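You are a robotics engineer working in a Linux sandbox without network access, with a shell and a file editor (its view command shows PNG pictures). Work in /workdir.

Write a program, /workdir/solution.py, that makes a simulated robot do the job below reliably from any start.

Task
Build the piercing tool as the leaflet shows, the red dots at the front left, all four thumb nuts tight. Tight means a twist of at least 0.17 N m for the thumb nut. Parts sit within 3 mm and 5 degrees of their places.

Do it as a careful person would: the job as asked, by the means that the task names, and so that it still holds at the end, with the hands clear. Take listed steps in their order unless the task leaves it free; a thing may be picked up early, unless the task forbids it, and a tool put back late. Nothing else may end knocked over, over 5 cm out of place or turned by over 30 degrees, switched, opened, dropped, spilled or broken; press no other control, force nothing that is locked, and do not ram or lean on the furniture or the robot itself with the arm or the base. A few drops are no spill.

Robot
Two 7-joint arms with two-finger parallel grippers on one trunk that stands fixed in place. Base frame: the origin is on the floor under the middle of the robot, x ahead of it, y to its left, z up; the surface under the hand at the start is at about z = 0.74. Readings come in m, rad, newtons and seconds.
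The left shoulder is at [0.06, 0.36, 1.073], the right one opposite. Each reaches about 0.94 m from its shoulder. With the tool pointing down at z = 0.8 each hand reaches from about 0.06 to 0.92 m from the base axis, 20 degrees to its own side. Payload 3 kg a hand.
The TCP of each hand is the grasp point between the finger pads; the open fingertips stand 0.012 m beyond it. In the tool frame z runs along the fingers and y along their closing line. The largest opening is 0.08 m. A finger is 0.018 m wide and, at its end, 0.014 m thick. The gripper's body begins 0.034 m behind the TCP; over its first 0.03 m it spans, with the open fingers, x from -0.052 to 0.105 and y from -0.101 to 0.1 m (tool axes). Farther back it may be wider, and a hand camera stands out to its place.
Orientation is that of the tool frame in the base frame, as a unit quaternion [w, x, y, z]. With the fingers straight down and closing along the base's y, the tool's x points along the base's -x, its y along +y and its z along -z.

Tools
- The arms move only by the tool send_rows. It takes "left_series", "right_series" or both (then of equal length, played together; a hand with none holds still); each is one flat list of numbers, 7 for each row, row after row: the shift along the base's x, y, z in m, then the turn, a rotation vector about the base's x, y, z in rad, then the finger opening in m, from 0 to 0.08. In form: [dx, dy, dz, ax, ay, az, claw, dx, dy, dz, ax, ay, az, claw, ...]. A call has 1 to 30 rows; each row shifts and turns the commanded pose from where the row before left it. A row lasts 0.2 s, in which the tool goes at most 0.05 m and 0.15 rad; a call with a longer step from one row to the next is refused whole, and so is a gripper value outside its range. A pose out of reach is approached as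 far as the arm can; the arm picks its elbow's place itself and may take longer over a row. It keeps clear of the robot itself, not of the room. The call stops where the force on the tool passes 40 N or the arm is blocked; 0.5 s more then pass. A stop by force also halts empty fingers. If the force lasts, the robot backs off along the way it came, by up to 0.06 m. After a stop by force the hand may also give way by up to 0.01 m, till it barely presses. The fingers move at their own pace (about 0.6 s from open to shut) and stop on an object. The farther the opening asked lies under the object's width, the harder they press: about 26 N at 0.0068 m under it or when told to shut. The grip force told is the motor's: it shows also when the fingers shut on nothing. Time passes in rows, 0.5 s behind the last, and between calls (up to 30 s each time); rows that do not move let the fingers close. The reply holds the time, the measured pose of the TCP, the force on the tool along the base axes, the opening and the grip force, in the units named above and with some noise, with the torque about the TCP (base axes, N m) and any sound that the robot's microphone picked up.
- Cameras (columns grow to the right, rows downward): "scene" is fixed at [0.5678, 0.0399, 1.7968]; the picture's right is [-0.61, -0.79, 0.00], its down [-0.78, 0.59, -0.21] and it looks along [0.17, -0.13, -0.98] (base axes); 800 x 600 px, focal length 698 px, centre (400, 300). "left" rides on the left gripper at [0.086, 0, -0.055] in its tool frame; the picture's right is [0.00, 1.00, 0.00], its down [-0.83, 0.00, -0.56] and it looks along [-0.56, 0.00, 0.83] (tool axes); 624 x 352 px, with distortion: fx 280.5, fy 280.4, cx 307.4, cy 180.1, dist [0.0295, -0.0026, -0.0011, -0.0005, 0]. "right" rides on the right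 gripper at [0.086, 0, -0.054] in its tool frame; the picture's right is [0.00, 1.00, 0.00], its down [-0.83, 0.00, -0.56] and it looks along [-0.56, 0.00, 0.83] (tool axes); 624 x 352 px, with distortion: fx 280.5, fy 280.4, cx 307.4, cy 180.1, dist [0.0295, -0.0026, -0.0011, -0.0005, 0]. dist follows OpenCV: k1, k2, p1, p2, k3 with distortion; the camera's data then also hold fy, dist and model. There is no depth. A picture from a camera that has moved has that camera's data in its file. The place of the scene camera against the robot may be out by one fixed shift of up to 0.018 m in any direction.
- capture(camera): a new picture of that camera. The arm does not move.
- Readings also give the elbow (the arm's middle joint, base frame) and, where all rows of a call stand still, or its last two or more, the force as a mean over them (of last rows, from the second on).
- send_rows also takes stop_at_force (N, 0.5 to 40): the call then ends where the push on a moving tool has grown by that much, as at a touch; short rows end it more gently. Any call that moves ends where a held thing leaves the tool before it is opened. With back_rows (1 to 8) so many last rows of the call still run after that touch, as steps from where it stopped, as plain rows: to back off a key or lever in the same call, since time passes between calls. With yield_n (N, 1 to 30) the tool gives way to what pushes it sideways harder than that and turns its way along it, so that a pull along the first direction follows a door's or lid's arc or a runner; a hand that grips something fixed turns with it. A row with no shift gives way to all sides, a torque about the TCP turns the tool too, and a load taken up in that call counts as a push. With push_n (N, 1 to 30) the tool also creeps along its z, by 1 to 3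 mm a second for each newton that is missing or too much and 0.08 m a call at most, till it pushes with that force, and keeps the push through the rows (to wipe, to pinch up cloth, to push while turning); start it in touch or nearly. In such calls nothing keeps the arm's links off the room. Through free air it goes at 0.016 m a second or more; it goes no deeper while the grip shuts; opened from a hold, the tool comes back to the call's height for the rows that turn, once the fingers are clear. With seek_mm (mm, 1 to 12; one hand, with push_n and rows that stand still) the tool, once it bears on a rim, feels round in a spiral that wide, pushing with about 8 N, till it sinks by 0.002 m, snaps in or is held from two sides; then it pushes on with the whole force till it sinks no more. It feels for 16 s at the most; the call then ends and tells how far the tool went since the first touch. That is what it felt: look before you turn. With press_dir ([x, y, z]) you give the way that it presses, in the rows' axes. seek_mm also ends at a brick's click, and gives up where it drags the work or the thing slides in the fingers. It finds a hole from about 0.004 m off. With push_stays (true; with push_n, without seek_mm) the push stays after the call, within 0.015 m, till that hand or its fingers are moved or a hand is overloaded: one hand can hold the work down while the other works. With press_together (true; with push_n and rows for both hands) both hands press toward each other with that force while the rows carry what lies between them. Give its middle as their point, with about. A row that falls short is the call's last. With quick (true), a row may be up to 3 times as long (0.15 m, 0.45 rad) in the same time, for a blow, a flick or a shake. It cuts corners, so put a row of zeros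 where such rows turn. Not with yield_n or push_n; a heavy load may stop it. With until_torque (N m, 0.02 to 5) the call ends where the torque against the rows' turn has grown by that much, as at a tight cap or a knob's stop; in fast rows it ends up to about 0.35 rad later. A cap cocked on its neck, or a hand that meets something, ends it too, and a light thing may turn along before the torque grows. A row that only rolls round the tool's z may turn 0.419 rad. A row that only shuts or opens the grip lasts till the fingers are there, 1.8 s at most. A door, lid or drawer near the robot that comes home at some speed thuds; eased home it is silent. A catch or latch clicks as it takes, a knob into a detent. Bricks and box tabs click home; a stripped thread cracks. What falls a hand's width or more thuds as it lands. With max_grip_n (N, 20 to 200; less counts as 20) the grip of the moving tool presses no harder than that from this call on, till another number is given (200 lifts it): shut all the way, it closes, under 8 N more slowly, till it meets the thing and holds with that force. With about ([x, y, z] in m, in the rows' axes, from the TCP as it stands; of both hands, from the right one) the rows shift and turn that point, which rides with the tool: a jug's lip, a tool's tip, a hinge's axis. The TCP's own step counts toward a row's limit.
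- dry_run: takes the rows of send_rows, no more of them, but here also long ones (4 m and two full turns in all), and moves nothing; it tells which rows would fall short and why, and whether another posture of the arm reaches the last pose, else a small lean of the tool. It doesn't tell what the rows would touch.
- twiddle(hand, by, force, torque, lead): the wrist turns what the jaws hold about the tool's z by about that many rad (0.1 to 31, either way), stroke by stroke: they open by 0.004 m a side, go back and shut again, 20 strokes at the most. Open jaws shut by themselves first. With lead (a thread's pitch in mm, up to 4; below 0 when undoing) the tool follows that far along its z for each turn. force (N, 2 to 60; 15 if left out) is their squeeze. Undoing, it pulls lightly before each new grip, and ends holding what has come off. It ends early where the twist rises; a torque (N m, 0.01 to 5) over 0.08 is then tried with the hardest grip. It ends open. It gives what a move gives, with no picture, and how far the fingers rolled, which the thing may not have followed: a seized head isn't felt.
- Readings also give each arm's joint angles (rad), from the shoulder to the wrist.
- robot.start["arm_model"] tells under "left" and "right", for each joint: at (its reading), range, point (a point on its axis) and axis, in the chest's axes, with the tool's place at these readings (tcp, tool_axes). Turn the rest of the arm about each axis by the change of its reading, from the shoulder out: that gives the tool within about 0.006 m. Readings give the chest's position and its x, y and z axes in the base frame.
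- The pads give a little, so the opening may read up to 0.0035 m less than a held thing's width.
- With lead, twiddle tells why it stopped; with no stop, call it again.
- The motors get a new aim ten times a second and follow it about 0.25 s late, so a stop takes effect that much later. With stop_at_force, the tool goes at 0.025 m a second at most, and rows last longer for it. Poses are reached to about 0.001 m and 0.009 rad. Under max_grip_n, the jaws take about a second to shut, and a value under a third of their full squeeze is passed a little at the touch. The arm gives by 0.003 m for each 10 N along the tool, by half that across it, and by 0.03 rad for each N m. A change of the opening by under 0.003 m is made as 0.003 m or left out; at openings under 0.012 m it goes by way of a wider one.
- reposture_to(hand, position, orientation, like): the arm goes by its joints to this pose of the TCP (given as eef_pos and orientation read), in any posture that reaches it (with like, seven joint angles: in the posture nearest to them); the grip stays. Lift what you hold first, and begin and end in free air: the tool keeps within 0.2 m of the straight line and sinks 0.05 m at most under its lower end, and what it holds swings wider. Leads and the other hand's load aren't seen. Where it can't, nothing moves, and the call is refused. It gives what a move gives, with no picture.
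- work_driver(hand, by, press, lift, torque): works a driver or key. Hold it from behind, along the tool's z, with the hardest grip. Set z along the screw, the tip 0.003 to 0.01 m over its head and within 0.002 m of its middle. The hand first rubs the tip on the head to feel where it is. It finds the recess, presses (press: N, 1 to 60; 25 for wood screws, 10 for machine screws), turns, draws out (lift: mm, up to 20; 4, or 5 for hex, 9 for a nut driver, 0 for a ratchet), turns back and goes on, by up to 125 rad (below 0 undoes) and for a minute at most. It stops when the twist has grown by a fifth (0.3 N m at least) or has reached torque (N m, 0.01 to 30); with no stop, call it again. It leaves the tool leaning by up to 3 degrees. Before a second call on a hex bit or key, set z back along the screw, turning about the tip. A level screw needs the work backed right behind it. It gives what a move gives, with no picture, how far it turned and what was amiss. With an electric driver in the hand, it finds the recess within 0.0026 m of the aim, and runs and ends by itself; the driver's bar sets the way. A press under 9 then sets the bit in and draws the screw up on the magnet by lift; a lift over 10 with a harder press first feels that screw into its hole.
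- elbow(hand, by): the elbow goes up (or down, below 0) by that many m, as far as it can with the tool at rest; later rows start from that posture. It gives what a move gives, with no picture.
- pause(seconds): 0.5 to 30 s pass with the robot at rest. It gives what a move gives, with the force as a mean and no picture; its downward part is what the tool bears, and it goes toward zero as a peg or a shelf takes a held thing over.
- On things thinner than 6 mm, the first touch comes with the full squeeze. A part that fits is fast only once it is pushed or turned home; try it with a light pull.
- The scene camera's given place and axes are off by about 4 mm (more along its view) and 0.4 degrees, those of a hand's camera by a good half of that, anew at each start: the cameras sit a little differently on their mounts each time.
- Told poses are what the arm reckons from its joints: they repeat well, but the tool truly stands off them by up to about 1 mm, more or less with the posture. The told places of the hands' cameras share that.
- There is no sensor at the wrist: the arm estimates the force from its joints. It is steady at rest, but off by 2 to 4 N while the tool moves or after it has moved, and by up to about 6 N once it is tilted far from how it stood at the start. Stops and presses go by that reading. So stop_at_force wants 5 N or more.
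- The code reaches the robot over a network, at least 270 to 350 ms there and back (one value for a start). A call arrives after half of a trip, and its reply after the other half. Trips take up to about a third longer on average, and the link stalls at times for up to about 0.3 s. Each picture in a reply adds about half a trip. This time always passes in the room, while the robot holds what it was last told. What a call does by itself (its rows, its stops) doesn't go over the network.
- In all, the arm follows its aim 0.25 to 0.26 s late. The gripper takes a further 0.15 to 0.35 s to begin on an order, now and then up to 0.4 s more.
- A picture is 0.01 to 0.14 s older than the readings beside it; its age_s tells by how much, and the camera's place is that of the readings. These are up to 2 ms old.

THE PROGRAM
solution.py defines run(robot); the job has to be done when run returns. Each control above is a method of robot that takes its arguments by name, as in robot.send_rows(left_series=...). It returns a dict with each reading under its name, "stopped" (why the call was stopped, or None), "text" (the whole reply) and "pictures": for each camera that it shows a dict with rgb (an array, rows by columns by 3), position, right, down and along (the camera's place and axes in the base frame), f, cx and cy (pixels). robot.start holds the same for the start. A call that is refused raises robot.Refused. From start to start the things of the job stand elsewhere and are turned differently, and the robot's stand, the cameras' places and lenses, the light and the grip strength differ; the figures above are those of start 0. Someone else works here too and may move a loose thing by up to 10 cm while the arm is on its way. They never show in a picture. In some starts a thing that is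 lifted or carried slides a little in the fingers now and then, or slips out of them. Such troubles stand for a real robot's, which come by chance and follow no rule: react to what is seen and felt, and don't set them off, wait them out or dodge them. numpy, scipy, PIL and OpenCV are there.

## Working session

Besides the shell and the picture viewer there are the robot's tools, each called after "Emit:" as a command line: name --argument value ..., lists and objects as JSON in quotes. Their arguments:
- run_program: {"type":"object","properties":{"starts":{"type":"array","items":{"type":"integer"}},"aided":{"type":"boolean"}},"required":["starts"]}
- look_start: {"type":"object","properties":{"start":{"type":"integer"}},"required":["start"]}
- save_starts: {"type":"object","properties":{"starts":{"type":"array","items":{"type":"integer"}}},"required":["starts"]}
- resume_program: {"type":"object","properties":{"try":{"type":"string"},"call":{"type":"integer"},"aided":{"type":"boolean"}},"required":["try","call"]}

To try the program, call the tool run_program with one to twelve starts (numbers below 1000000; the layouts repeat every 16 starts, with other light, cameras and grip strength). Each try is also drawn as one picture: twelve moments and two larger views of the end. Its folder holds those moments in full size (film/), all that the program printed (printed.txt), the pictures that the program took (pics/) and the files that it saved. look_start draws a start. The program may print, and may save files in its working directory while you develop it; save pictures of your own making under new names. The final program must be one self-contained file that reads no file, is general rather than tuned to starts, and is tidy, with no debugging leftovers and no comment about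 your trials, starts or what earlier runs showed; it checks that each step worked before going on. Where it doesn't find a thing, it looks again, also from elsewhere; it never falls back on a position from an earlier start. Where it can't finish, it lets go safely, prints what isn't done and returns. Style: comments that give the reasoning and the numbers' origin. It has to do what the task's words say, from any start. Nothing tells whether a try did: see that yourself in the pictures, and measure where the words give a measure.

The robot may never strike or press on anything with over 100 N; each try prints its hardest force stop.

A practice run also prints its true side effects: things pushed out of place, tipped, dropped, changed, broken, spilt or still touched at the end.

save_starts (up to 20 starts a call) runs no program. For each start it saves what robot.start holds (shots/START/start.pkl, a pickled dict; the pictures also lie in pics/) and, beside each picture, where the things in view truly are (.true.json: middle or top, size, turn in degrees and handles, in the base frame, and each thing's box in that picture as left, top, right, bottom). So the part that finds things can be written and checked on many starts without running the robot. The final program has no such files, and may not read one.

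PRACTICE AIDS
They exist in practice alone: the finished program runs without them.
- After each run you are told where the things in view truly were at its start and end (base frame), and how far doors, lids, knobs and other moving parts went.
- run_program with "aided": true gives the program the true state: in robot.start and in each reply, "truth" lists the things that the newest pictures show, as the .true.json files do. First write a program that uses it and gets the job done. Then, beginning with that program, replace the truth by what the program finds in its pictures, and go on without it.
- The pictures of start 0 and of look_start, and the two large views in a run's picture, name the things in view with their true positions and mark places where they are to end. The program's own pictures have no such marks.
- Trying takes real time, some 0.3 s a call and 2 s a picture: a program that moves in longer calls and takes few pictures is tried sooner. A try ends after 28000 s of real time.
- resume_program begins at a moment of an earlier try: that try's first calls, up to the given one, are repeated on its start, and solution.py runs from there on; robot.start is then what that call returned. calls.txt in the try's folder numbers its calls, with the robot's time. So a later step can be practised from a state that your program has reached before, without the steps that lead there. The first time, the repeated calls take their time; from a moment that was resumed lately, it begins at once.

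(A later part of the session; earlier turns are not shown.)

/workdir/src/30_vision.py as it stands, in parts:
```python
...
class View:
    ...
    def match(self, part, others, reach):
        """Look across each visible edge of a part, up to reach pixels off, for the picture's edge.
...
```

Emit:
run_program --starts '[33,34,35]'

```text
start 33: the program ran to its end; ended at 354 s after 176 calls; force stops 0; side effects: none; picture: runs/032_start33/film.png
truly, at the start (base frame, m): bolster middle [0.769, -0.139, 0.796], turned -98.0 degrees; die plate middle [0.914, -0.234, 0.747], turned -79.0 degrees; small die button middle [0.799, 0.204, 0.751], turned -110.0 degrees; small punch middle [0.897, 0.12, 0.773], turned -71.0 degrees; medium die button middle [0.779, 0.028, 0.751], turned -67.0 degrees; medium punch middle [0.913, 0.073, 0.773], turned -71.0 degrees; large die button middle [0.795, 0.143, 0.751], turned -108.0 degrees; large punch middle [0.88, 0.167, 0.773], turned -71.0 degrees; spacer middle [0.636, 0.066, 0.746], turned -78.0 degrees; spacer middle [0.695, 0.069, 0.746], turned -72.0 degrees; stripper plate middle [0.788, -0.355, 0.745], turned -76.0 degrees; die spring middle [0.656, 0.237, 0.77], turned -64.0 degrees; die spring middle [0.73, 0.219, 0.77], turned -105.0 degrees; punch holder middle [0.719, -0.5, 0.761], turned -17.0 degrees; backing plate middle [0.641, -0.363, 0.75], turned -75.0 degrees; thumb nut middle [0.594, -0.089, 0.747], turned -96.0 degrees
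truly, at the end (base frame, m): bolster middle [0.769, -0.139, 0.796], turned -98.0 degrees; die plate middle [0.914, -0.234, 0.747], turned -79.0 degrees; small die button middle [0.799, 0.204, 0.751], turned -110.0 degrees; small punch middle [0.897, 0.12, 0.773], turned -71.0 degrees; medium die button middle [0.756, 0.04, 0.748], turned -36.0 degrees; medium punch middle [0.913, 0.073, 0.773], turned -71.0 degrees; large die button middle [0.795, 0.143, 0.751], turned -108.0 degrees; large punch middle [0.88, 0.167, 0.773], turned -71.0 degrees; spacer middle [0.636, 0.066, 0.746], turned -78.0 degrees; spacer middle [0.695, 0.069, 0.746], turned -72.0 degrees; stripper plate middle [0.788, -0.355, 0.745], turned -76.0 degrees; die spring middle [0.656, 0.237, 0.77], turned -64.0 degrees; die spring middle [0.73, 0.219, 0.77], turned -105.0 degrees; punch holder middle [0.719, -0.5, 0.761], turned -17.0 degrees; backing plate middle [0.641, -0.363, 0.75], turned -75.0 degrees; thumb nut middle [0.594, -0.089, 0.747], turned -96.0 degrees
STOP 41 stopped in row 4 (left hand): the held thing left the tool; the commanded pose is now the measured one
setback: the left arm did not get to its goal (stopped in row 4 (left hand): the held thing left the tool; the commanded pose is now the measured one)
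setback: not found: medium die button
setback: not found: medium die button
setback: not found: medium die button
setback: not found: medium die button
five attempts have failed; not done: die plate, small die button, medium die button, large die button, left spacer, right spacer, stripper plate, lower left thumb nut, lower right thumb nut, left die spring, right die spring, punch holder, small punch, medium punch, large punch, backing plate, upper left thumb nut, upper right thumb nut

start 34: the program ran to its end; ended at 1096 s after 623 calls; force stops 1, the hardest at 40 N; side effects: none; picture: runs/032_start34/film.png
truly, at the start (base frame, m): bolster middle [0.817, -0.107, 0.796], turned -118.0 degrees; die plate middle [0.928, -0.324, 0.747], turned -108.0 degrees; small die button middle [0.761, 0.147, 0.751], turned -97.0 degrees; small punch middle [0.841, 0.18, 0.773], turned -97.0 degrees; medium die button middle [0.76, 0.068, 0.751], turned -56.0 degrees; medium punch middle [0.835, 0.131, 0.773], turned -97.0 degrees; large die button middle [0.821, 0.045, 0.751], turned -79.0 degrees; large punch middle [0.848, 0.23, 0.773], turned -97.0 degrees; spacer middle [0.687, 0.046, 0.746], turned -63.0 degrees; spacer middle [0.664, 0.111, 0.746], turned -79.0 degrees; stripper plate middle [0.824, -0.322, 0.745], turned -111.0 degrees; die spring middle [0.674, 0.184, 0.77], turned -75.0 degrees; die spring middle [0.771, 0.243, 0.77], turned -88.0 degrees; punch holder middle [0.766, -0.498, 0.761], turned 12.0 degrees; backing plate middle [0.693, -0.358, 0.75], turned -81.0 degrees; thumb nut middle [0.637, -0.012, 0.747], turned -121.0 degrees
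truly, at the end (base frame, m): bolster middle [0.723, -0.009, 0.796], turned -93.0 degrees; die plate middle [0.724, -0.009, 0.772], turned -93.0 degrees; small die button middle [0.725, 0.017, 0.776], turned -16.0 degrees; small punch middle [0.841, 0.18, 0.773], turned -97.0 degrees; medium die button middle [0.724, -0.007, 0.778], turned -61.0 degrees; medium punch middle [0.835, 0.131, 0.773], turned -97.0 degrees; large die button middle [0.611, 0.122, 0.751], turned 31.0 degrees; large punch middle [0.848, 0.23, 0.773], turned -97.0 degrees; spacer middle [0.59, 0.023, 0.746], turned -73.0 degrees; spacer middle [0.612, 0.179, 0.746], turned -49.0 degrees; stripper plate middle [0.78, -0.231, 0.745], turned -110.0 degrees; die spring middle [0.674, 0.184, 0.77], turned -75.0 degrees; die spring middle [0.771, 0.243, 0.77], turned -88.0 degrees; punch holder middle [0.766, -0.498, 0.761], turned 12.0 degrees; backing plate middle [0.693, -0.358, 0.75], turned -81.0 degrees; thumb nut middle [0.637, -0.012, 0.747], turned -121.0 degrees
STOP 176 stopped in row 4 (right hand): the force on the tool passed its limit at 40 N (the readings are from after the
setback: the die plate did not follow
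in place: die plate
in place: small die button
setback: the medium die button stands 3.0 mm off its seat
setback: the medium die button stands 3.0 mm off its seat
setback: the medium die button stands 3.0 mm off its seat
setback: the medium die button stands 3.2 mm off its seat
setback: not found: thumb nut, medium punch
five attempts have failed; not done: medium die button, large die button, left spacer, right spacer, stripper plate, lower left thumb nut, lower right thumb nut, left die spring, right die spring, punch holder, small punch, medium punch, large punch, backing plate, upper left thumb nut, upper right thumb nut

start 35: the program ran to its end; ended at 685 s after 349 calls; force stops 1, the hardest at 40 N; side effects: none; picture: runs/032_start35/film.png
truly, at the start (base frame, m): bolster middle [0.786, -0.113, 0.796], turned -78.0 degrees; die plate middle [0.868, -0.35, 0.747], turned -73.0 degrees; small die button middle [0.803, 0.177, 0.751], turned -92.0 degrees; small punch middle [0.854, 0.165, 0.773], turned -87.0 degrees; medium die button middle [0.67, 0.033, 0.751], turned -70.0 degrees; medium punch middle [0.857, 0.115, 0.773], turned -87.0 degrees; large die button middle [0.764, 0.133, 0.751], turned -64.0 degrees; large punch middle [0.852, 0.215, 0.773], turned -87.0 degrees; spacer middle [0.698, 0.083, 0.746], turned -119.0 degrees; spacer middle [0.635, 0.098, 0.746], turned -98.0 degrees; stripper plate middle [0.715, -0.337, 0.745], turned -99.0 degrees; die spring middle [0.717, 0.246, 0.77], turned -94.0 degrees; die spring middle [0.782, 0.257, 0.77], turned -78.0 degrees; punch holder middle [0.695, -0.458, 0.761], turned 4.0 degrees; backing plate middle [0.603, -0.332, 0.75], turned -94.0 degrees; thumb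 nut middle [0.647, -0.021, 0.747], turned -64.0 degrees
truly, at the end (base frame, m): bolster middle [0.698, -0.048, 0.796], turned -90.0 degrees; die plate middle [0.698, -0.048, 0.772], turned -90.0 degrees; small die button middle [0.803, 0.177, 0.751], turned -92.0 degrees; small punch middle [0.848, 0.142, 0.773], turned -85.0 degrees; medium die button middle [0.611, 0.031, 0.751], turned -80.0 degrees; medium punch middle [0.851, 0.092, 0.773], turned -87.0 degrees; large die button middle [0.78, 0.109, 0.75], turned -148.0 degrees; large punch middle [0.845, 0.192, 0.773], turned -86.0 degrees; spacer middle [0.7, 0.141, 0.746], turned -109.0 degrees; spacer middle [0.635, 0.098, 0.746], turned -98.0 degrees; stripper plate middle [0.715, -0.337, 0.745], turned -99.0 degrees; die spring middle [0.717, 0.246, 0.77], turned -94.0 degrees; die spring middle [0.782, 0.257, 0.77], turned -78.0 degrees; punch holder middle [0.695, -0.458, 0.761], turned 4.0 degrees; backing plate middle [0.603, -0.332, 0.75], turned -94.0 degrees; thumb nut middle [0.589, -0.161, 0.747], turned -77.0 degrees
STOP 75 stopped in row 4 (right hand): the held thing left the tool; the commanded pose is now the measured one
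setback: the right arm did not get to its goal (stopped in row 4 (right hand): the held thing left the tool; the commanded pose is now the measured one)
STOP 163 stopped in row 4 (right hand): the force on the tool passed its limit at 40 N (the readings are from after the
in place: die plate
setback: the fingers met something on the way to the small die button
setback: not found: large punch
setback: the large die button is not where it was
STOP 317 stopped in row 3 (left hand): the held thing left the tool; the commanded pose is now the measured one
setback: the left arm did not get to its goal (stopped in row 3 (left hand): the held thing left the tool; the commanded pose is now the measured one)
setback: not found: large die button
five attempts have failed; not done: small die button, medium die button, large die button, left spacer, right spacer, stripper plate, lower left thumb nut, lower right thumb nut, left die spring, right die spring, punch holder, small punch, medium punch, large punch, backing plate, upper left thumb nut, upper right thumb nut
```

```bash
cd /workdir && ls runs | tail -4 && sed -n '/^3[0-9] /,/^48 /p' runs/032_start33/trace.txt | cut -c1-260 | head -50
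```

```text
031_start0
032_start33
032_start34
032_start35
30 51.3 send_rows l 1 [ 0.    0.   15.89] 80.0  -> [754.1 226.1 956.8] F [1.0, 1.4, -1.1] w 79.9 0.0  
31 54.8 send_rows l 13 [ 67.64 -69.99   0.  ] 80.0  -> [821.2 155.6 957. ] F [-0.6, 3.1, -1.5] w 79.9 0.1  
32 54.8 capture l 1 [0. 0. 0.] 0.0  -> [821.2 155.6 957. ] F [-0.6, 3.1, -1.5] w 79.9 0.1  
# bring_bolster [] real 66
# free ['medium die button', ''] real 66
# take ['left', 'medium die button', ''] real 66
33 78.8 send_rows l 18 [ -42.56 -126.71 -133.79] 80.0  -> [778.5  30.1 823.3] F [0.3, 2.8, -0.1] w 79.9 0.1  
34 80.2 send_rows l 3 [  0.03  -1.66 -29.3 ] 80.0  -> [778.   28.3 794.8] F [1.4, 0.0, -0.9] w 79.9 0.1  
35 80.2 capture l 1 [0. 0. 0.] 0.0  -> [778.   28.3 794.8] F [1.4, 0.0, -0.9] w 79.9 0.1  
#   support medium die button [0.79 0.89] [778.55  28.22 740.  ]
36 82.2 send_rows l 1 [  0.03  -0.22 -10.  ] 26.0  -> [777.7  28.1 784.5] F [0.2, 0.1, -0.5] w 25.7 0.1  
37 84.0 send_rows l 5 [  0.   0. -20.] 26.0 {'stop_at_force': 10} -> [778.1  28.  764.7] F [0.7, 2.1, -1.9] w 25.7 0.1  
38 85.2 send_rows l 1 [0. 0. 0.] 0.0  -> [778.1  28.1 764.6] F [0.7, 2.1, -1.7] w 15.2 36.8  
39 86.6 send_rows l 3 [ 0.  0. 15.] 0.0  -> [778.2  28.5 779.5] F [-0.4, 3.3, -3.3] w 15.2 36.9  
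# put_down ['left', '', ''] real 80
40 88.1 send_rows l 3 [ 0.   0.  56.6] 0.0  -> [778.3  28.3 835.2] F [0.4, -1.3, -2.1] w 15.2 37.2  
41 89.7 send_rows l 6 [-38.62 131.89   0.  ] 0.0  -> [758.2  96.4 836.5] F [2.5, 0.2, -2.3] w 0.0 28.4 stopped in row 4 (left hand): the held thing left the tool; the commanded pose is now the measured one 
# SETBACK the left arm did not get to its goal (stopped in row 4 (left hand): the held thing left the tool; the commanded pose is now the measured one)
# let_go ['left'] real 83
42 91.1 send_rows l 1 [0. 0. 0.] 10.0  -> [758.2  96.2 836.6] F [2.8, 0.4, -2.3] w 9.9 0.0  
43 93.5 send_rows l 8 [ 0.   0.  63.5] 10.0  -> [758.7  96.7 899.5] F [0.7, -0.7, -3.2] w 9.9 0.1  
# let_go ['right'] real 85
44 94.5 send_rows r 1 [0. 0. 0.] 80.0  -> [ 401.7 -449.7 1050.2] F [-1.0, -1.8, 0.0] w 79.9 0.1  
45 95.6 send_rows r 1 [0. 0. 0.] 80.0  -> [ 401.8 -449.7 1050.2] F [-1.0, -1.8, -0.1] w 79.9 0.0  
# survey [] real 86
46 99.0 send_rows l 13 [-358.2  353.6  150. ] 10.0  -> [ 399.8  449.5 1049.4] F [-0.2, -0.8, -2.4] w 9.9 0.1  
47 102.2 send_rows r 11 [ 249.67  408.02 -114.2 ] 80.0  -> [651.9 -41.2 935. ] F [-0.1, -1.0, 0.5] w 79.9 0.0  
48 102.2 capture r 1 [0. 0. 0.] 0.0  -> [651.9 -41.2 935. ] F [-0.1, -1.0, 0.5] w 79.9 0.0  
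```

View /workdir/runs/032_start33/film.png

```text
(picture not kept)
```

```bash
cd /workdir && cat > dev/tr.py <<'EOF'
import sys,re
# tr.py RUN lo hi : trace lines between calls
run,lo,hi=sys.argv[1],int(sys.argv[2]),int(sys.argv[3]); n=0
for l in open(f'/workdir/runs/{run}/trace.txt'):
    m=re.match(r'(\d+) ',l)
    if m: n=int(m.group(1))
    if lo<=n<=hi:
        l=re.sub(r'\s+',' ',l).replace('send_rows ','').replace('[ ','[').replace(' ]',']').replace("'stop_at_force'",'saf')
        if 'capture' in l: l=' '.join(l.split()[:4])
        print(l[:230])
EOF
python3 dev/tr.py 032_start34 165 185; echo; python3 dev/tr.py 032_start35 66 78; echo ; python3 dev/tr.py 032_start35 152 168
```

```text
165 322.0 r 2 [4.57 -5.43 -0.] 0.0 -> [716.3 -113.4 824.1] F [1.8, -0.7, 1.8] w 19.0 33.2 
166 323.4 r 1 [0. 0. 0.] 36.0 -> [715.4 -112.9 823.4] F [-0.8, 0.0, 0.4] w 35.9 0.2 
167 325.3 r 5 [0. 0. 45.] 36.0 -> [716. -113.2 868.8] F [-0.8, 0.3, 0.1] w 35.9 0.0 
168 327.1 r 1 [0. 0. 0.] 80.0 -> [716. -113.1 868.8] F [-0.7, 0.4, 0.0] w 80.0 0.1 
169 327.1 capture r
# support bolster [0.8 0.63] [710.72 -17.64 740.] 
# pull_pillar ['', ''] real 243 
170 328.8 r 1 [0. 0. 10.] 80.0 -> [715.6 -113.2 878.8] F [-0.9, 0.1, -0.3] w 80.0 0.1 
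171 334.1 r 22 [-11.62 193.67 0.] 80.0 -> [705. 80.1 877.9] F [-0.3, 0.9, 0.3] w 80.0 0.0 
172 335.1 r 1 [0. 0. -10.] 80.0 -> [705. 80.7 869.1] F [-1.4, 1.6, 1.0] w 80.0 0.1 
173 335.1 capture r
# support bolster [0.75 0.78] [711.2 -18.37 740.] 
174 338.6 r 10 [0.44 -0.73 -45.] 36.0 {saf: 10} -> [704.9 80.1 823.9] F [-1.0, -0.2, -1.1] w 36.1 0.1 
175 340.0 r 1 [0. 0. 0.] 0.0 -> [704.6 79.7 823.3] F [-2.6, -1.5, -0.7] w 16.0 32.7 
176 341.6 r 6 [23.05 11.78 0.] 0.0 -> [710.8 81.9 821.9] F [-0.3, -0.1, 1.5] w 16.0 32.8 stopped in row 4 (right hand): the force on the tool passed its limit at 40 N (the readings are from after the 
177 342.7 r 1 [0. 0. 2.1] 0.0 -> [710.8 81.9 821.9] F [1.0, 1.3, 0.4] w 16.0 33.3 
178 344.1 r 1 [0. 0. 0.] 36.0 -> [710.7 82.3 824.2] F [0.2, 0.3, 0.4] w 35.9 0.0 
179 346.0 r 5 [0. 0. 45.] 36.0 -> [710.8 82. 869.2] F [-1.0, 1.4, 0.9] w 35.9 0.0 
180 348.0 r 1 [0. 0. 0.] 80.0 -> [710.8 82.1 869.2] F [-1.0, 1.4, 0.9] w 79.6 0.0 
181 348.0 capture r
# support bolster [0.75 0.78] [714.49 -16.17 740.] 
# pull_pillar ['', ''] real 257 
182 349.9 r 2 [0.44 -0.13 -0.] 80.0 -> [710.8 82.2 868.5] F [-2.7, 0.9, 0.7] w 79.6 0.1 
183 349.9 capture r
# support bolster [0.71 0.81] [714.67 -16.3 740.] 
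184 353.3 r 10 [0.3 -0.12 -45.] 36.0 {saf: 10} -> [710.8 82.1 823.7] F [-2.1, 0.7, -0.2] w 35.7 0.0 
185 354.8 r 1 [0. 0. 0.] 0.0 -> [710.7 82.1 824.] F [-2.7, 0.4, 0.5] w 15.8 32.8 

66 133.7 r 2 [56.4 29.39 0.] 80.0 -> [646.6 -21.6 833.3] F [-0.1, -0.7, 0.3] w 79.9 0.1 
67 135.4 r 4 [0. 0. -42.7] 80.0 -> [646.2 -20.6 789.4] F [0.5, 0.8, 1.3] w 79.9 0.1 
68 135.4 capture r
# support thumb nut [0.55 0.76] [646.89 -19.88 740.] 
69 137.4 r 1 [0.09 0.83 -10.] 35.0 -> [646.8 -20.7 780.] F [1.4, 0.0, 0.4] w 34.6 0.1 
70 139.4 r 5 [0. 0. -20.] 35.0 {saf: 10} -> [646.5 -20.4 760.] F [2.0, -1.3, 1.2] w 34.6 0.1 
71 140.8 r 1 [0. 0. 0.] 0.0 -> [646.4 -20.5 760.1] F [1.9, -1.2, 1.4] w 24.1 28.0 
72 142.4 r 3 [0. 0. 15.] 0.0 -> [646.7 -20.3 774.8] F [1.3, -0.5, -0.7] w 23.8 27.8 
# put_down ['right', '', ''] real 116 
73 144.0 r 3 [0. 0. 55.8] 0.0 -> [646.9 -21. 831.1] F [0.9, -0.8, 0.7] w 23.8 28.0 
74 146.2 r 7 [-57.05 -140.79 0.] 0.0 -> [590.1 -161.1 831.] F [1.5, -0.1, 0.1] w 23.8 28.0 
75 147.7 r 5 [0. 0. -59.] 0.0 -> [590. -161.5 788.4] F [1.4, -0.4, 0.0] w 0.0 22.1 stopped in row 4 (right hand): the held thing left the tool; the commanded pose is now the measured one 
# SETBACK the right arm did not get to its goal (stopped in row 4 (right hand): the held thing left the tool; the commanded pose is now the measured one) 
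# let_go ['left'] real 121 
76 149.8 l 1 [0. 0. 0.] 36.3 -> [400.5 450.9 1049.7] F [0.5, 0.5, -0.4] w 36.4 0.1 
77 150.9 l 1 [0. 0. 0.] 36.3 -> [400.5 450.9 1049.8] F [0.4, 0.5, -0.4] w 36.4 0.0 
# let_go ['right'] real 123 
78 152.4 r 1 [0. 0. 0.] 10.0 -> [589.8 -161.3 788.4] F [0.5, 0.4, -0.1] w 10.1 0.1 

152 292.0 r 2 [6.17 -7.7 -0.] 0.0 -> [737.8 -138.8 824.3] F [-6.6, -0.9, 1.2] w 19.1 28.2 
153 294.0 r 1 [0. 0. 0.] 36.0 -> [737.9 -138.8 824.4] F [1.8, -0.5, -0.4] w 36.0 0.0 
154 295.8 r 5 [0. 0. 45.] 36.0 -> [739.4 -139.2 869.5] F [2.4, 0.0, -0.3] w 36.0 0.1 
155 297.4 r 1 [0. 0. 0.] 80.0 -> [740. -139.2 869.4] F [1.8, 0.2, -0.4] w 79.9 0.0 
156 297.4 capture r
# support bolster [0.67 0.53] [714.08 -43.14 740.] 
# pull_pillar ['', ''] real 221 
157 299.1 r 1 [0. 0. 10.] 80.0 -> [739.8 -139.3 878.6] F [1.0, 0.1, -0.9] w 79.9 0.1 
158 304.4 r 22 [-48.32 190.73 0.] 80.0 -> [691.6 52.2 879.1] F [0.3, -0.4, -0.1] w 79.9 0.1 
159 305.4 r 1 [0. 0. -10.] 80.0 -> [691. 52. 869.5] F [1.2, 0.7, 0.5] w 79.9 0.0 
160 305.4 capture r
# support bolster [0.6 0.73] [713.63 -43.09 740.] 
161 308.9 r 10 [-0.33 0.07 -45.] 36.0 {saf: 10} -> [691.4 51.7 824.6] F [1.9, 0.4, 1.2] w 36.0 0.1 
162 310.4 r 1 [0. 0. 0.] 0.0 -> [690.8 51.4 823.4] F [-0.5, -0.9, 1.3] w 15.8 28.0 
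163 312.4 r 4 [16.39 10.51 0.] 0.0 -> [703.1 58. 820.4] F [1.0, -0.9, -0.4] w 15.8 28.0 stopped in row 4 (right hand): the force on the tool passed its limit at 40 N (the readings are from after the 
164 313.5 r 1 [0. 0. 3.6] 0.0 -> [703.1 58. 820.4] F [3.2, 0.7, -2.2] w 15.8 27.8 
165 315.1 r 1 [0. 0. 0.] 36.0 -> [703.5 58.2 824.2] F [2.0, 0.3, -1.0] w 36.0 0.0 
166 316.9 r 5 [0. 0. 45.] 36.0 -> [703.2 58.7 868.8] F [0.7, -0.6, -0.5] w 36.0 0.1 
167 318.8 r 1 [0. 0. 0.] 80.0 -> [703.3 58.5 868.6] F [0.6, -0.6, -0.3] w 79.6 0.0 
168 318.8 capture r
# support bolster [0.61 0.74] [720.21 -37.68 740.] 
# pull_pillar ['', ''] real 234 
```

View /workdir/runs/032_start35/film.png

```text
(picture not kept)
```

```bash
cd /workdir && for r in 032_start34 032_start35; do echo == $r; python3 dev/tr.py $r 0 9999 | awk '/^# pull_pillar/{p=1} /^# (install|bring_stand|free)/{p=0} p' | grep -E "support bolster| 0\.0 -> " | cut -c1-130; done
```

```text
== 032_start34
# support bolster [0.85 0.83] [816.98 -107.22 740.] 
129 246.4 r 1 [0. 0. 0.] 0.0 -> [863.2 -20.3 826.1] F [-1.6, 2.4, -0.4] w 16.0 32.6 
130 250.0 r 14 [-53.76 40.87 0.] 0.0 -> [816.2 9.9 824.1] F [7.8, -13.5, -1.3] w 15.8 32.7 
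131 251.5 r 3 [6.97 -10.28 -0.] 0.0 -> [816.2 9.9 824.1] F [-4.9, -0.2, -1.3] w 15.8 33.0 
# support bolster [0.83 0.83] [793.64 -84.01 740.] 
# support bolster [0.83 0.84] [793.64 -83.93 740.] 
140 264.9 r 1 [0. 0. 0.] 0.0 -> [817.3 10.7 826.4] F [-1.1, 0.8, 0.1] w 16.0 33.0 
141 268.8 r 15 [-55.77 43.91 0.] 0.0 -> [768.5 42.3 823.4] F [7.0, -17.4, -1.3] w 15.8 33.0 
142 270.2 r 3 [6.37 -12.63 -0.] 0.0 -> [768.5 42.3 823.4] F [-0.4, 2.2, -1.3] w 15.8 33.0 
# support bolster [0.82 0.88] [769.01 -55.07 740.] 
# support bolster [0.7 0.94] [769.58 -55.18 740.] 
152 293.9 l 1 [0. 0. 0.] 0.0 -> [768.7 42.2 824.1] F [2.3, -1.4, 1.3] w 16.0 33.1 
153 297.9 l 16 [-56.51 51.64 0.] 0.0 -> [712.9 86.3 822.] F [10.3, -18.4, -0.2] w 15.8 32.8 
154 299.2 l 2 [-0.37 -8.16 -0.] 0.0 -> [712.6 86.6 822.] F [4.9, -1.0, -1.2] w 15.8 32.5 
# support bolster [0.74 0.92] [739.68 -7.58 740.] 
# support bolster [0.76 0.57] [739.3 -6.56 740.] 
163 317.6 r 1 [0. 0. 0.] 0.0 -> [765.5 -101. 823.6] F [-0.2, 0.8, 0.3] w 18.8 32.9 
164 320.7 r 11 [-53.95 -7.12 0.] 0.0 -> [716.3 -113.5 824.1] F [12.7, -8.7, 0.8] w 19.0 32.9 
165 322.0 r 2 [4.57 -5.43 -0.] 0.0 -> [716.3 -113.4 824.1] F [1.8, -0.7, 1.8] w 19.0 33.2 
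# support bolster [0.8 0.63] [710.72 -17.64 740.] 
# support bolster [0.75 0.78] [711.2 -18.37 740.] 
175 340.0 r 1 [0. 0. 0.] 0.0 -> [704.6 79.7 823.3] F [-2.6, -1.5, -0.7] w 16.0 32.7 
176 341.6 r 6 [23.05 11.78 0.] 0.0 -> [710.8 81.9 821.9] F [-0.3, -0.1, 1.5] w 16.0 32.8 stopped in row 4 (right hand): the force 
177 342.7 r 1 [0. 0. 2.1] 0.0 -> [710.8 81.9 821.9] F [1.0, 1.3, 0.4] w 16.0 33.3 
# support bolster [0.75 0.78] [714.49 -16.17 740.] 
# support bolster [0.71 0.81] [714.67 -16.3 740.] 
185 354.8 r 1 [0. 0. 0.] 0.0 -> [710.7 82.1 824.] F [-2.7, 0.4, 0.5] w 15.8 32.8 
186 357.5 r 5 [16.33 11.6 0.] 0.0 -> [728. 89.2 821.1] F [-12.3, -14.2, 1.2] w 16.0 32.7 
187 358.6 r 1 [0.14 -4.05 -0.] 0.0 -> [728. 89.2 821.1] F [0.1, -1.5, 0.7] w 16.0 33.0 
# support bolster [0.74 0.84] [723.36 -8.63 740.] 
== 032_start35
# support bolster [0.56 0.91] [784.13 -113.63 740.] 
128 250.3 r 1 [0. 0. 0.] 0.0 -> [764.9 -17.6 823.9] F [2.5, -2.6, 0.3] w 15.8 28.1 
129 253.8 r 13 [-39.47 45.69 0.] 0.0 -> [732. 14.6 819.5] F [10.5, -18.7, -2.7] w 15.8 28.1 
130 255.5 r 4 [7.36 -13.39 -0.] 0.0 -> [730.9 16.1 819.3] F [-0.6, 1.7, -1.0] w 15.8 27.9 
# support bolster [0.55 0.91] [761.67 -76.92 740.] 
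# support bolster [0.53 0.91] [761.67 -76.8 740.] 
138 266.8 r 1 [0. 0. 0.] 0.0 -> [730.4 15.8 824.3] F [0.7, -0.4, 0.4] w 15.8 27.7 
139 270.3 r 13 [-35.63 51.29 0.] 0.0 -> [701. 52.2 817.6] F [14.8, -19.2, -12.7] w 15.8 28.0 
140 272.0 r 4 [7.04 -14.89 -0.] 0.0 -> [699.2 55.6 818.] F [0.2, 6.5, -5.5] w 15.8 28.2 
# support bolster [0.56 0.9] [737.9 -34.45 740.] 
# support bolster [0.66 0.48] [739.15 -33.33 740.] 
150 287.9 r 1 [0. 0. 0.] 0.0 -> [780. -123.8 824.] F [-0.7, -0.5, 1.7] w 18.7 28.2 
151 290.7 r 10 [-46.74 -8.39 0.] 0.0 -> [739. -138.7 824.2] F [16.4, -9.6, -0.4] w 19.1 27.6 
152 292.0 r 2 [6.17 -7.7 -0.] 0.0 -> [737.8 -138.8 824.3] F [-6.6, -0.9, 1.2] w 19.1 28.2 
# support bolster [0.67 0.53] [714.08 -43.14 740.] 
# support bolster [0.6 0.73] [713.63 -43.09 740.] 
162 310.4 r 1 [0. 0. 0.] 0.0 -> [690.8 51.4 823.4] F [-0.5, -0.9, 1.3] w 15.8 28.0 
163 312.4 r 4 [16.39 10.51 0.] 0.0 -> [703.1 58. 820.4] F [1.0, -0.9, -0.4] w 15.8 28.0 stopped in row 4 (right hand): the force o
164 313.5 r 1 [0. 0. 3.6] 0.0 -> [703.1 58. 820.4] F [3.2, 0.7, -2.2] w 15.8 27.8 
# support bolster [0.61 0.74] [720.21 -37.68 740.] 
# support bolster [0.64 0.56] [720.66 -37.69 740.] 
174 331.5 r 1 [0. 0. 0.] 0.0 -> [738.5 -134.4 824.5] F [0.8, -0.1, 0.1] w 18.7 28.1 
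175 334.3 r 10 [-45.15 -4.66 0.] 0.0 -> [698.3 -145.2 824.6] F [14.8, -7.9, 0.0] w 18.7 27.6 
176 335.6 r 2 [5.12 -6.45 -0.] 0.0 -> [697.5 -145.2 824.6] F [-3.3, -1.1, 2.2] w 18.7 28.5 
# support bolster [0.69 0.58] [697.08 -47.56 740.] 
```

```bash
cd /workdir && grep -n "^# \(install\|press_home\|bring\|SETBACK\|survey\|free\)" runs/032_start34/trace.txt | cut -c1-120; python3 dev/tr.py 032_start34 0 9999 | awk '/^# install \[.medium/{p=1} /^# survey/{if(p)exit} p' | cut -c1-170
```

```text
1:# survey [] real 0
33:# bring_bolster [] real 63
34:# free ['small die button', ''] real 63
57:# free ['medium die button', ''] real 86
80:# free ['large die button', ''] real 103
103:# free ['thumb nut', ''] real 123
127:# free ['spacer', ''] real 144
151:# free ['spacer', ''] real 163
260:# bring_stand [] real 268
261:# install ['die plate'] real 268
263:# free ['die plate'] real 268
264:# bring_plate ['die plate'] real 268
265:# free ['stripper plate', ''] real 268
301:# SETBACK the die plate did not follow
308:# survey [] real 318
337:# install ['die plate'] real 355
339:# free ['die plate'] real 355
393:# install ['small die button'] real 423
428:# press_home ['small die button'] real 465
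445:# install ['medium die button'] real 484
480:# press_home ['medium die button'] real 522
518:# SETBACK the medium die button stands 3.0 mm off its seat
525:# survey [] real 570
555:# press_home ['medium die button'] real 601
593:# SETBACK the medium die button stands 3.0 mm off its seat
600:# survey [] real 649
634:# press_home ['medium die button'] real 684
672:# SETBACK the medium die button stands 3.0 mm off its seat
679:# survey [] real 730
708:# press_home ['medium die button'] real 760
745:# SETBACK the medium die button stands 3.2 mm off its seat
752:# survey [] real 805
781:# SETBACK not found: thumb nut, medium punch
782:# SETBACK five attempts have failed
# install ['medium die button'] real 484 
# choose ['medium die button'] real 484 
# chose left [630.66 61.01 751.] tilt 0 
# take ['left', 'medium die button', ''] real 484 
321 613.7 l 2 [0. 0. 44.] 0.0 -> [724.1 16.7 862.2] F [0.5, 0.5, -1.9] w 0.0 25.6 
322 615.9 l 6 [-93.58 44.02 0.] 80.0 -> [630.3 61.3 862.5] F [1.2, -0.6, -0.9] w 80.0 0.0 
323 617.9 l 6 [0. 0. -69.] 80.0 -> [630.3 60.6 794.5] F [1.2, -0.7, 0.7] w 80.0 0.0 
324 617.9 capture l
# support medium die button [0.75 0.89] [630.02 60.62 740.] 
325 620.0 l 1 [-0.63 -0.39 -10.] 26.0 -> [630.1 60.7 783.6] F [1.6, -1.2, 0.5] w 26.2 0.1 
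326 621.8 l 5 [0. 0. -20.] 26.0 {saf: 10} -> [630.3 60.1 764.2] F [0.6, 0.3, 0.5] w 26.2 0.0 
327 623.3 l 1 [0. 0. 0.] 0.0 -> [630.4 60.4 763.3] F [0.3, -0.8, 1.4] w 15.4 32.6 
328 624.7 l 3 [0. 0. 15.] 0.0 -> [629.8 60.9 778.4] F [0.1, -0.2, -0.6] w 15.4 33.4 
329 626.2 l 3 [0. 0. 55.3] 0.0 -> [629.3 60.2 833.9] F [1.4, -0.8, -1.6] w 15.4 32.8 
330 628.0 l 5 [93.28 -67.96 0.] 0.0 -> [723.6 -7.6 834.] F [1.1, -0.1, -0.2] w 15.4 32.8 
331 629.5 l 3 [0. -0. -25.] 0.0 -> [723.5 -7.5 809.1] F [0.5, -0.9, -0.6] w 15.4 33.2 
332 629.5 capture l
# measure_grip ['left', ''] real 495 
# support medium die button [0.76 0.41] [723.36 -7.67 785.87] 
# support medium die button [0.85 0.47] [723.67 -8.51 785.73] 
# grip change [-0.39 0.01 -0.07] [0.02 -0.61 0.] 
# sight_tool [''] real 495 
# support bolster [0.74 0.66] [723.32 -9.42 739.9] 
333 631.1 l 1 [0.13 -0.25 -2.18] 0.0 -> [723.3 -7.5 806.7] F [0.5, 0.4, 1.1] w 15.4 32.9 
334 632.3 l 1 [0.13 -0.09 -1.58] 0.0 -> [723.7 -8.1 805.4] F [1.8, -0.2, 0.2] w 15.4 32.6 
335 634.4 l 7 [0. 0. -13.] 0.0 {saf: 6} -> [723.5 -8.2 800.2] F [0.4, -0.5, -0.2] w 15.4 33.5 stopped in row 6 (left hand): the force on the tool changed by as much as wa
336 639.8 l 1 [0. 0. 0.] 0.0 {'push_n': 8, 'seek_mm': 2.5, 'press_dir': [0, 0, -1]} -> [722.4 -7. 797.4] F [0.6, 1.4, 0.8] w 15.4 33.2 stopped in row 1 (left hand): it sa
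337 641.2 l 3 [0. 0. -5.28] 0.0 {saf: 6} -> [722.7 -7.2 797.3] F [2.0, 0.5, 1.0] w 15.4 32.8 stopped in row 3 (left hand): the force on the tool changed by as much as was
338 647.9 l 1 [0. 0. 0.] 0.0 {'push_n': 8, 'seek_mm': 2.5, 'press_dir': [0, 0, -1]} -> [724.1 -7.1 796.4] F [2.1, -1.7, -0.5] w 15.4 33.1 stopped in row 1 (left hand): it
339 649.4 l 1 [0. 0. 0.] 26.0 -> [724.1 -7.1 796.5] F [1.5, -1.4, 0.4] w 26.2 0.0 
340 651.0 l 4 [0. 0. 25.] 26.0 -> [724.3 -7.5 820.4] F [0.8, -0.2, -0.9] w 26.2 0.1 
# seen_height ['left', 'medium die button', '', ''] real 521 
341 651.0 capture l
# support medium die button [0.8 0.56] [724.04 -7.17 773.59] 
# seen 8.585523478792197 
# press_home ['medium die button'] real 522 
342 653.2 l 4 [-0.69 -0.32 1.6] 0.0 -> [723.7 -7.6 822.6] F [0.0, -1.1, 0.0] w 0.0 23.9 
343 654.3 l 1 [0. 0. -9.] 0.0 -> [723.8 -8.1 813.9] F [1.4, -0.1, 0.1] w 0.0 23.8 
344 655.5 l 1 [-0.39 0.68 -5.9] 0.0 -> [723.4 -6.5 807.9] F [0.8, -1.7, 1.7] w 0.0 23.7 
345 656.5 l 1 [0.01 -0.92 0.1] 0.0 -> [723.6 -8.3 807.8] F [0.4, 0.4, 1.4] w 0.0 23.2 
346 657.6 l 1 [-0.19 0.88 0.2] 0.0 -> [722.9 -7.2 808.] F [1.5, -1.1, -0.6] w 0.0 23.4 
347 658.6 l 1 [0.6 -0.44 -2.] 0.0 -> [723.3 -7.7 807.8] F [-2.2, 0.5, 3.7] w 0.0 23.1 
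348 659.7 l 1 [-0.88 0.2 -2.] 0.0 -> [723.3 -7.6 807.9] F [0.6, -0.9, 6.1] w 0.0 23.4 
349 660.7 l 1 [0.24 -0.36 -2.] 0.0 -> [723.3 -7.7 807.8] F [-0.9, 0.3, 9.2] w 0.0 23.9 
350 661.8 l 1 [-0.36 0.12 -2.] 0.0 -> [723.2 -7.8 807.8] F [-2.4, 1.4, 13.1] w 0.0 23.7 
351 662.8 l 1 [-0.96 0.56 -2.] 0.0 -> [723.1 -7.8 807.5] F [-1.2, 0.6, 14.9] w 0.0 24.4 
352 663.9 l 1 [-0.48 0.24 -2.] 0.0 -> [723.2 -8.1 806.7] F [-2.5, 1.1, 17.5] w 0.0 23.4 
353 664.9 l 1 [-1. 0.44 -2.] 0.0 -> [723. -8.1 806.4] F [-0.5, 1.4, 17.7] w 0.0 23.7 
354 666.0 l 1 [-0.2 0.56 -2.] 0.0 -> [722.8 -7.9 805.2] F [0.2, 0.5, 18.7] w 0.0 23.1 
355 667.0 l 1 [0.08 0.2 -2.] 0.0 -> [722.8 -7.8 803.6] F [-0.2, -0.9, 19.6] w 0.0 24.1 
356 668.2 l 1 [-0.08 -0.36 -2.] 0.0 -> [723. -7.9 803.1] F [0.5, -1.4, 21.9] w 0.0 23.7 
357 669.3 l 1 [0.2 -0.56 -2.] 0.0 -> [722.8 -7.7 802.7] F [-2.5, 2.0, 26.3] w 0.0 23.4 
358 670.3 l 1 [-1. 0.8 -2.] 0.0 -> [722.7 -7.7 802.5] F [-1.1, 1.4, 28.5] w 0.0 23.8 
359 671.4 l 1 [-0.44 0.56 -2.] 0.0 -> [722.7 -7.6 802.2] F [0.0, -0.7, 30.8] w 0.0 24.2 
360 674.0 l 9 [4.28 -1.96 37.] 0.0 -> [722.9 -6.7 818.1] F [-0.4, -0.4, -1.3] w 0.0 23.5 
361 675.0 l 1 [0. 0. 4.] 0.0 -> [723.1 -6.7 822.7] F [1.1, -0.5, -0.3] w 0.0 23.9 
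362 676.1 l 1 [0. 0. 0.] 0.0 -> [723. -6.8 822.5] F [0.9, -0.5, -0.2] w 0.0 23.3 
363 677.1 l 1 [0. 0. -9.] 0.0 -> [723.1 -6.9 813.7] F [1.2, -0.4, -0.7] w 0.0 23.5 
364 678.2 l 1 [0.31 -0.52 -5.7] 0.0 -> [723.6 -7.3 808.] F [0.5, 0.2, -0.1] w 0.0 23.5 
365 679.2 l 1 [0.2 0.08 -2.] 0.0 -> [723.6 -7.5 806.5] F [0.6, 1.3, 1.5] w 0.0 23.4 
366 680.3 l 1 [0.24 0.52 -2.] 0.0 -> [723.9 -6.7 803.6] F [1.4, -0.5, 0.6] w 0.0 23.9 
367 681.3 l 1 [0.56 -0.2 -2.] 0.0 -> [724.7 -7.8 803.1] F [1.1, 0.5, 2.9] w 0.0 24.0 
368 682.4 l 1 [0.44 0.2 -2.] 0.0 -> [724.8 -7.3 802.3] F [0.3, 1.0, 5.4] w 0.0 23.5 
369 683.5 l 1 [0.12 0.4 -2.] 0.0 -> [724.8 -7.3 802.3] F [-1.4, 1.3, 7.8] w 0.0 23.8 
370 684.5 l 1 [-0.56 0.52 -2.] 0.0 -> [724.8 -7.3 802.3] F [-0.1, -1.0, 10.4] w 0.0 23.5 
371 685.6 l 1 [-0.04 -0.4 -2.] 0.0 -> [724.8 -7.3 802.2] F [-1.3, 1.5, 13.7] w 0.0 23.8 
372 686.6 l 1 [-0.52 0.6 -2.] 0.0 -> [725. -7.3 802.2] F [-0.8, -0.4, 17.5] w 0.0 23.9 
373 687.7 l 1 [-0.32 -0.16 -2.] 0.0 -> [725. -7.3 802.2] F [-1.6, 1.6, 19.4] w 0.0 23.4 
374 688.7 l 1 [-0.64 0.64 -2.] 0.0 -> [725. -7.3 802.2] F [0.3, -1.1, 21.9] w 0.0 24.1 
375 689.8 l 1 [0.12 -0.44 -2.] 0.0 -> [725. -7.3 802.1] F [-1.3, 1.7, 25.3] w 0.0 23.0 
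376 690.8 l 1 [-0.52 0.68 -2.] 0.0 -> [725. -7.3 802.1] F [-3.3, 1.0, 28.6] w 0.0 23.9 
377 691.9 l 1 [-1.32 0.4 -2.] 0.0 -> [724.9 -7.3 802.] F [1.3, -1.4, 31.1] w 0.0 23.5 
378 694.6 l 9 [2.24 -2.84 37.] 0.0 -> [723.2 -7.3 818.7] F [0.6, -0.3, -1.5] w 0.0 23.3 
# SETBACK the medium die button stands 3.0 mm off its seat 
# let_go ['left'] real 567 
379 696.0 l 1 [0. 0. 0.] 10.0 -> [723.2 -7.4 818.6] F [0.7, -0.4, -1.1] w 10.1 0.1 
380 699.1 l 11 [0. 0. 81.3] 10.0 -> [723.1 -7.5 900.4] F [1.1, -0.1, -0.7] w 10.1 0.1 
# let_go ['right'] real 569 
381 700.5 r 1 [0. 0. 0.] 64.0 -> [400.1 -450.1 1049.3] F [-0.3, 0.4, -0.2] w 63.8 0.0 
382 701.6 r 1 [0. 0. 0.] 64.0 -> [400.1 -450.1 1049.3] F [-0.4, 0.4, -0.2] w 63.8 0.2 Traceback (most recent call last):
  File "/workdir/dev/tr.py", line 10, in <module>
    print(l[:230])
    ~~~~~^^^^^^^^^
BrokenPipeError: [Errno 32] Broken pipe
```

```bash
cd /workdir && python3 dev/tr.py 032_start34 196 222 | cut -c1-170; echo; python3 dev/tr.py 032_start35 178 330 | grep -v "capture\| 80.0 -> .* w 7\| 80.0 -> .* w 8" | cut -c1-170
```

```text
196 374.2 r 5 [0. 0. -20.] 50.0 {saf: 10} -> [824. -320.1 754.] F [-1.5, 1.0, 0.9] w 50.0 0.1 
197 375.3 r 1 [-0.15 -0.7 0.] 50.0 -> [823.7 -320.3 753.6] F [-1.3, 1.6, 0.5] w 50.0 0.0 
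198 377.4 r 1 [0. 0. 0.] 0.0 -> [824. -320.8 753.8] F [-2.0, 1.0, 0.5] w 39.9 33.0 
199 378.9 r 3 [0. 0. 15.] 0.0 -> [823.7 -321.3 768.1] F [-1.0, 0.9, -3.9] w 39.9 33.2 
# put_down ['right', '', ''] real 279 
200 380.5 r 3 [0. 0. 55.8] 0.0 -> [823.7 -321.1 824.7] F [-1.0, 0.7, -4.7] w 39.9 33.0 
201 382.5 r 5 [-43.81 90.85 0.] 0.0 -> [779.7 -230.2 824.3] F [-0.9, 0.1, -3.8] w 39.9 32.8 
202 384.4 r 5 [0. 0. -59.] 0.0 -> [780. -230.4 765.7] F [-2.0, 0.8, -5.0] w 39.9 33.3 
203 384.4 capture r
# measure_grip ['right', ''] real 288 
# support stripper plate [0.86 0.98] [779.61 -230.35 751.6] 
# support stripper plate [0.89 0.98] [779.61 -230.32 751.52] 
# grip change [0.01 0.25 0.31] [0.07 0.26 -0.04] 
204 387.8 r 8 [0.23 -0.14 -13.69] 0.0 {saf: 6} -> [780.5 -229.5 753.9] F [-1.4, 0.7, -2.8] w 39.9 32.7 stopped in row 8 (right hand): the force on the tool changed by as 
205 389.2 r 1 [0. 0. 0.] 50.0 -> [780.3 -230. 754.] F [-0.8, 1.2, -0.3] w 50.0 0.0 
206 390.9 r 4 [0. 0. 25.] 50.0 -> [780.2 -230.4 778.3] F [-0.9, 0.8, -0.6] w 50.0 0.1 
207 392.1 r 2 [0. 0. 44.1] 50.0 -> [780.2 -230.6 822.6] F [-1.7, 1.9, 0.0] w 50.0 0.1 
208 396.2 r 16 [147.55 -93.99 0.] 80.0 -> [927.5 -324.4 822.9] F [-1.7, 1.4, -1.2] w 80.0 0.0 
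209 397.7 r 3 [0. 0. -24.01] 80.0 -> [927.3 -324.6 798.9] F [-2.2, 1.2, 0.2] w 80.0 0.0 
210 397.7 capture r
# support die plate [0.83 0.97] [927.31 -324.05 740.] 
211 400.4 r 4 [0. 0. -24.] 0.0 -> [927.5 -324.4 774.5] F [-1.7, 1.9, -1.6] w 0.0 21.8 
212 403.2 r 11 [0. 0. -11.] 0.0 {saf: 6} -> [927.1 -324.3 769.1] F [-5.7, 1.3, 2.3] w 0.0 22.2 stopped in row 10 (right hand): the force on the tool changed by as much as
213 404.2 r 1 [0.95 0.81 -2.] 0.0 -> [928.4 -324.4 769.1] F [-4.3, 2.1, 2.9] w 0.0 21.6 
214 411.1 r 30 [-87.5 -3.68 0.] 0.0 -> [841.8 -326.8 769.1] F [0.0, 2.5, 4.0] w 0.0 22.0 
215 412.5 r 3 [-8.75 -0.37 0.] 0.0 -> [833.3 -326.8 769.] F [1.1, 1.2, 3.0] w 0.0 21.7 
216 414.4 r 5 [0. 0. 35.] 80.0 -> [833. -327.2 802.1] F [-1.2, 2.1, -1.6] w 80.0 0.1 
217 414.4 capture r
# support die plate [0.22 0.67] [831.7 -323.02 740.] 
# SETBACK the die plate did not follow 
# let_go ['left'] real 315 
218 416.7 l 1 [0. 0. 0.] 80.0 -> [400.3 450.2 1050.2] F [0.9, 0.4, 0.7] w 80.0 0.0 
219 417.8 l 1 [0. 0. 0.] 80.0 -> [400.3 450.2 1050.2] F [0.8, 0.3, 1.0] w 80.0 0.1 
# let_go ['right'] real 316 
220 418.9 r 1 [0. 0. 0.] 80.0 -> [833. -327. 801.9] F [-1.2, 2.1, -1.6] w 80.0 0.1 
221 422.3 r 13 [0. 0. 98.1] 80.0 -> [832.4 -326.6 899.4] F [-1.1, 2.1, -2.1] w 80.0 0.0 
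# survey [] real 318 
222 423.6 r 2 [0. 0. 35.9] 80.0 -> [832.8 -327.2 935.7] F [-0.2, 1.7, -0.9] w 80.0 0.1 

178 339.4 r 5 [0. 0. 45.] 36.0 -> [699.2 -145.5 868.9] F [1.2, -0.1, -0.8] w 36.0 0.0 
# support bolster [0.69 0.58] [697.08 -47.56 740.] 
# bring_stand [] real 247 
# install ['die plate'] real 247 
# choose ['die plate'] real 247 
# chose right [866.98 -350.3 747.] tilt 20 
# take ['right', 'die plate', ''] real 247 
# support die plate [0.56 0.83] [866.73 -351.05 740.] 
184 349.3 r 1 [-0.21 -0.74 -10.] 54.0 -> [863.8 -340.6 776.8] F [0.5, -1.1, -0.2] w 54.0 0.0 
185 351.1 r 5 [0. 0. -20.] 54.0 {saf: 10} -> [863.5 -340.5 756.9] F [1.3, -1.1, 1.1] w 54.0 0.1 
186 352.2 r 1 [-0.16 0.96 -0.05] 54.0 -> [864.4 -339. 756.9] F [-0.2, 0.4, 0.5] w 54.0 0.1 
187 353.5 r 1 [-1.06 -0.54 -0.05] 54.0 -> [862.7 -339.9 756.8] F [0.5, -0.2, 0.3] w 54.0 0.1 
188 354.5 r 1 [0.64 0.36 0.05] 54.0 -> [862.8 -339.8 756.9] F [0.9, -0.3, -0.5] w 54.0 0.1 
189 356.4 r 1 [0. 0. 0.] 0.0 -> [862.7 -339.7 756.8] F [1.6, -0.5, 0.0] w 43.9 27.6 
190 358.0 r 3 [0. 0. 15.] 0.0 -> [863.2 -339.9 771.1] F [2.3, 0.1, -4.7] w 43.9 28.0 
191 359.9 r 5 [0. 0. 111.95] 0.0 -> [863. -339.7 884.2] F [0.9, -1.4, -4.8] w 43.9 27.9 
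192 363.6 r 14 [-166.34 304.01 0.] 0.0 -> [696.8 -35.7 884.2] F [1.4, -0.9, -5.5] w 43.9 27.8 
193 365.4 r 5 [0. 0. -50.] 0.0 -> [696.7 -36.1 834.4] F [-0.5, -0.1, -4.6] w 43.9 28.1 
# measure_grip ['right', ''] real 270 
# support die plate [0.64 0.91] [696.79 -46.74 816.82] 
# support die plate [0.61 0.93] [696.79 -46.82 816.28] 
# grip change [-1.64 -0.05 0.27] [0.13 -1.96 -0.12] 
# sight_tool [''] real 270 
# support bolster [0.86 0.91] [696.86 -47.8 739.04] 
195 367.0 r 1 [-0.23 -1.13 -2.52] 0.0 -> [696.2 -37.3 831.1] F [-0.8, -1.1, -4.3] w 43.9 28.3 
196 368.0 r 1 [0.57 0.64 -1.82] 0.0 -> [696.9 -36.1 829.7] F [0.1, -0.3, -4.3] w 43.9 27.9 
197 374.2 r 26 [0. 0. -51.] 0.0 {saf: 6} -> [697.2 -37. 782.1] F [-0.1, -0.5, -2.4] w 43.9 27.6 stopped in row 26 (right hand): the force on the tool changed by as much a
198 375.7 r 1 [0. 0. 0.] 54.0 -> [697.2 -37.1 782.2] F [0.2, -1.0, 0.8] w 54.0 0.0 
199 377.3 r 4 [0. 0. 25.] 54.0 -> [697.1 -35.9 807.] F [0.6, -1.1, -0.6] w 54.0 0.1 
# seen_height ['right', 'die plate', '', ''] real 283 
# support die plate [0.81 0.81] [696.94 -47.86 764.21] 
# seen -0.7919466018284993 
# install ['small die button'] real 284 
# choose ['small die button'] real 284 
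# chose left [802.32 177.04 751.] tilt 0 
# take ['left', 'small die button', ''] real 284 
201 382.1 r 16 [-297.2 -413. 242.9] 54.0 -> [398.6 -450.4 1049.4] F [1.9, 0.1, 0.5] w 54.0 0.1 
# support small die button [0.46 0.92] [803.72 176.75 740.] 
205 388.9 l 1 [1.4 -0.29 -10.] 23.0 -> [805.7 176.4 788.3] F [1.6, 1.2, 6.4] w 23.0 0.3 
206 390.3 l 5 [0. 0. -20.] 23.0 {saf: 10} -> [804.8 176.9 788.3] F [2.5, 0.1, -0.1] w 23.0 0.1 stopped in row 3 (left hand): the force on the tool changed by as much as w
# SETBACK the fingers met something on the way to the small die button 
# let_go ['left'] real 292 
207 391.8 l 1 [0. 0. 0.] 33.0 -> [804.1 176.6 788.7] F [2.2, -0.1, 1.1] w 32.8 0.0 
208 395.4 l 14 [0. 0. 111.7] 33.0 -> [804.3 176.6 899.5] F [-0.5, 1.1, -0.8] w 33.1 0.1 
# let_go ['right'] real 295 
209 397.0 r 1 [0. 0. 0.] 64.0 -> [399.4 -449.4 1049.4] F [0.9, 0.7, 0.0] w 64.1 0.1 
210 398.1 r 1 [0. 0. 0.] 64.0 -> [399.4 -449.4 1049.4] F [1.0, 0.8, 0.0] w 64.1 0.1 
# survey [] real 297 
211 402.3 l 13 [-404.8 273.1 150.] 33.0 -> [400.2 449.4 1050.] F [0.1, -0.9, -0.2] w 33.1 0.0 
# SETBACK not found: large punch 
# let_go ['left'] real 334 
# let_go ['right'] real 338 
# survey [] real 339 
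# install ['small die button'] real 381 
# choose ['small die button'] real 381 
# free ['small die button'] real 382 
# take ['left', 'large die button', ''] real 385 
# support large die button [0.4 0.89] [764.28 132.05 740.] 
# SETBACK the large die button is not where it was 
# let_go ['left'] real 390 
# let_go ['right'] real 393 
# survey [] real 394 
# install ['small die button'] real 430 
# choose ['small die button'] real 430 
# free ['small die button'] real 430 
# take ['left', 'large die button', ''] real 433 
# support large die button [0.49 0.78] [763.61 132.08 740.] 
313 610.8 l 1 [0.3 -0.44 -10.] 29.0 -> [763.2 131.6 784.9] F [-0.1, 0.9, 1.2] w 29.2 0.0 
314 612.6 l 5 [0. 0. -20.] 29.0 {saf: 10} -> [763.2 131.9 765.5] F [0.6, 0.7, 0.1] w 29.2 0.0 
315 614.1 l 1 [0. 0. 0.] 0.0 -> [763.2 131.7 765.6] F [0.7, 0.5, 0.1] w 18.4 27.9 
316 615.6 l 3 [0. 0. 15.] 0.0 -> [762.8 131.6 779.8] F [0.1, 1.7, -0.7] w 18.4 28.2 
# put_down ['left', '', ''] real 443 
317 617.3 l 3 [0. 0. 55.99] 0.0 -> [763. 131.7 836.1] F [-0.3, 0.2, 1.3] w 0.0 20.2 stopped in row 3 (left hand): the held thing left the tool; the commanded pose is now 
# SETBACK the left arm did not get to its goal (stopped in row 3 (left hand): the held thing left the tool; the commanded pose is now the measured one) 
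# let_go ['left'] real 444 
318 618.7 l 1 [0. 0. 0.] 10.0 -> [763. 131.8 836.] F [-0.3, 0.1, 1.3] w 10.1 0.0 
319 621.2 l 8 [0. 0. 63.9] 10.0 -> [762.7 131.9 899.9] F [0.3, 0.8, 0.7] w 10.1 0.1 
# let_go ['right'] real 446 
# survey [] real 447 
322 628.2 l 21 [-363. 318.3 150.] 10.0 -> [399.9 451. 1051.] F [-1.2, 0.3, 0.8] w 10.1 0.0 
```

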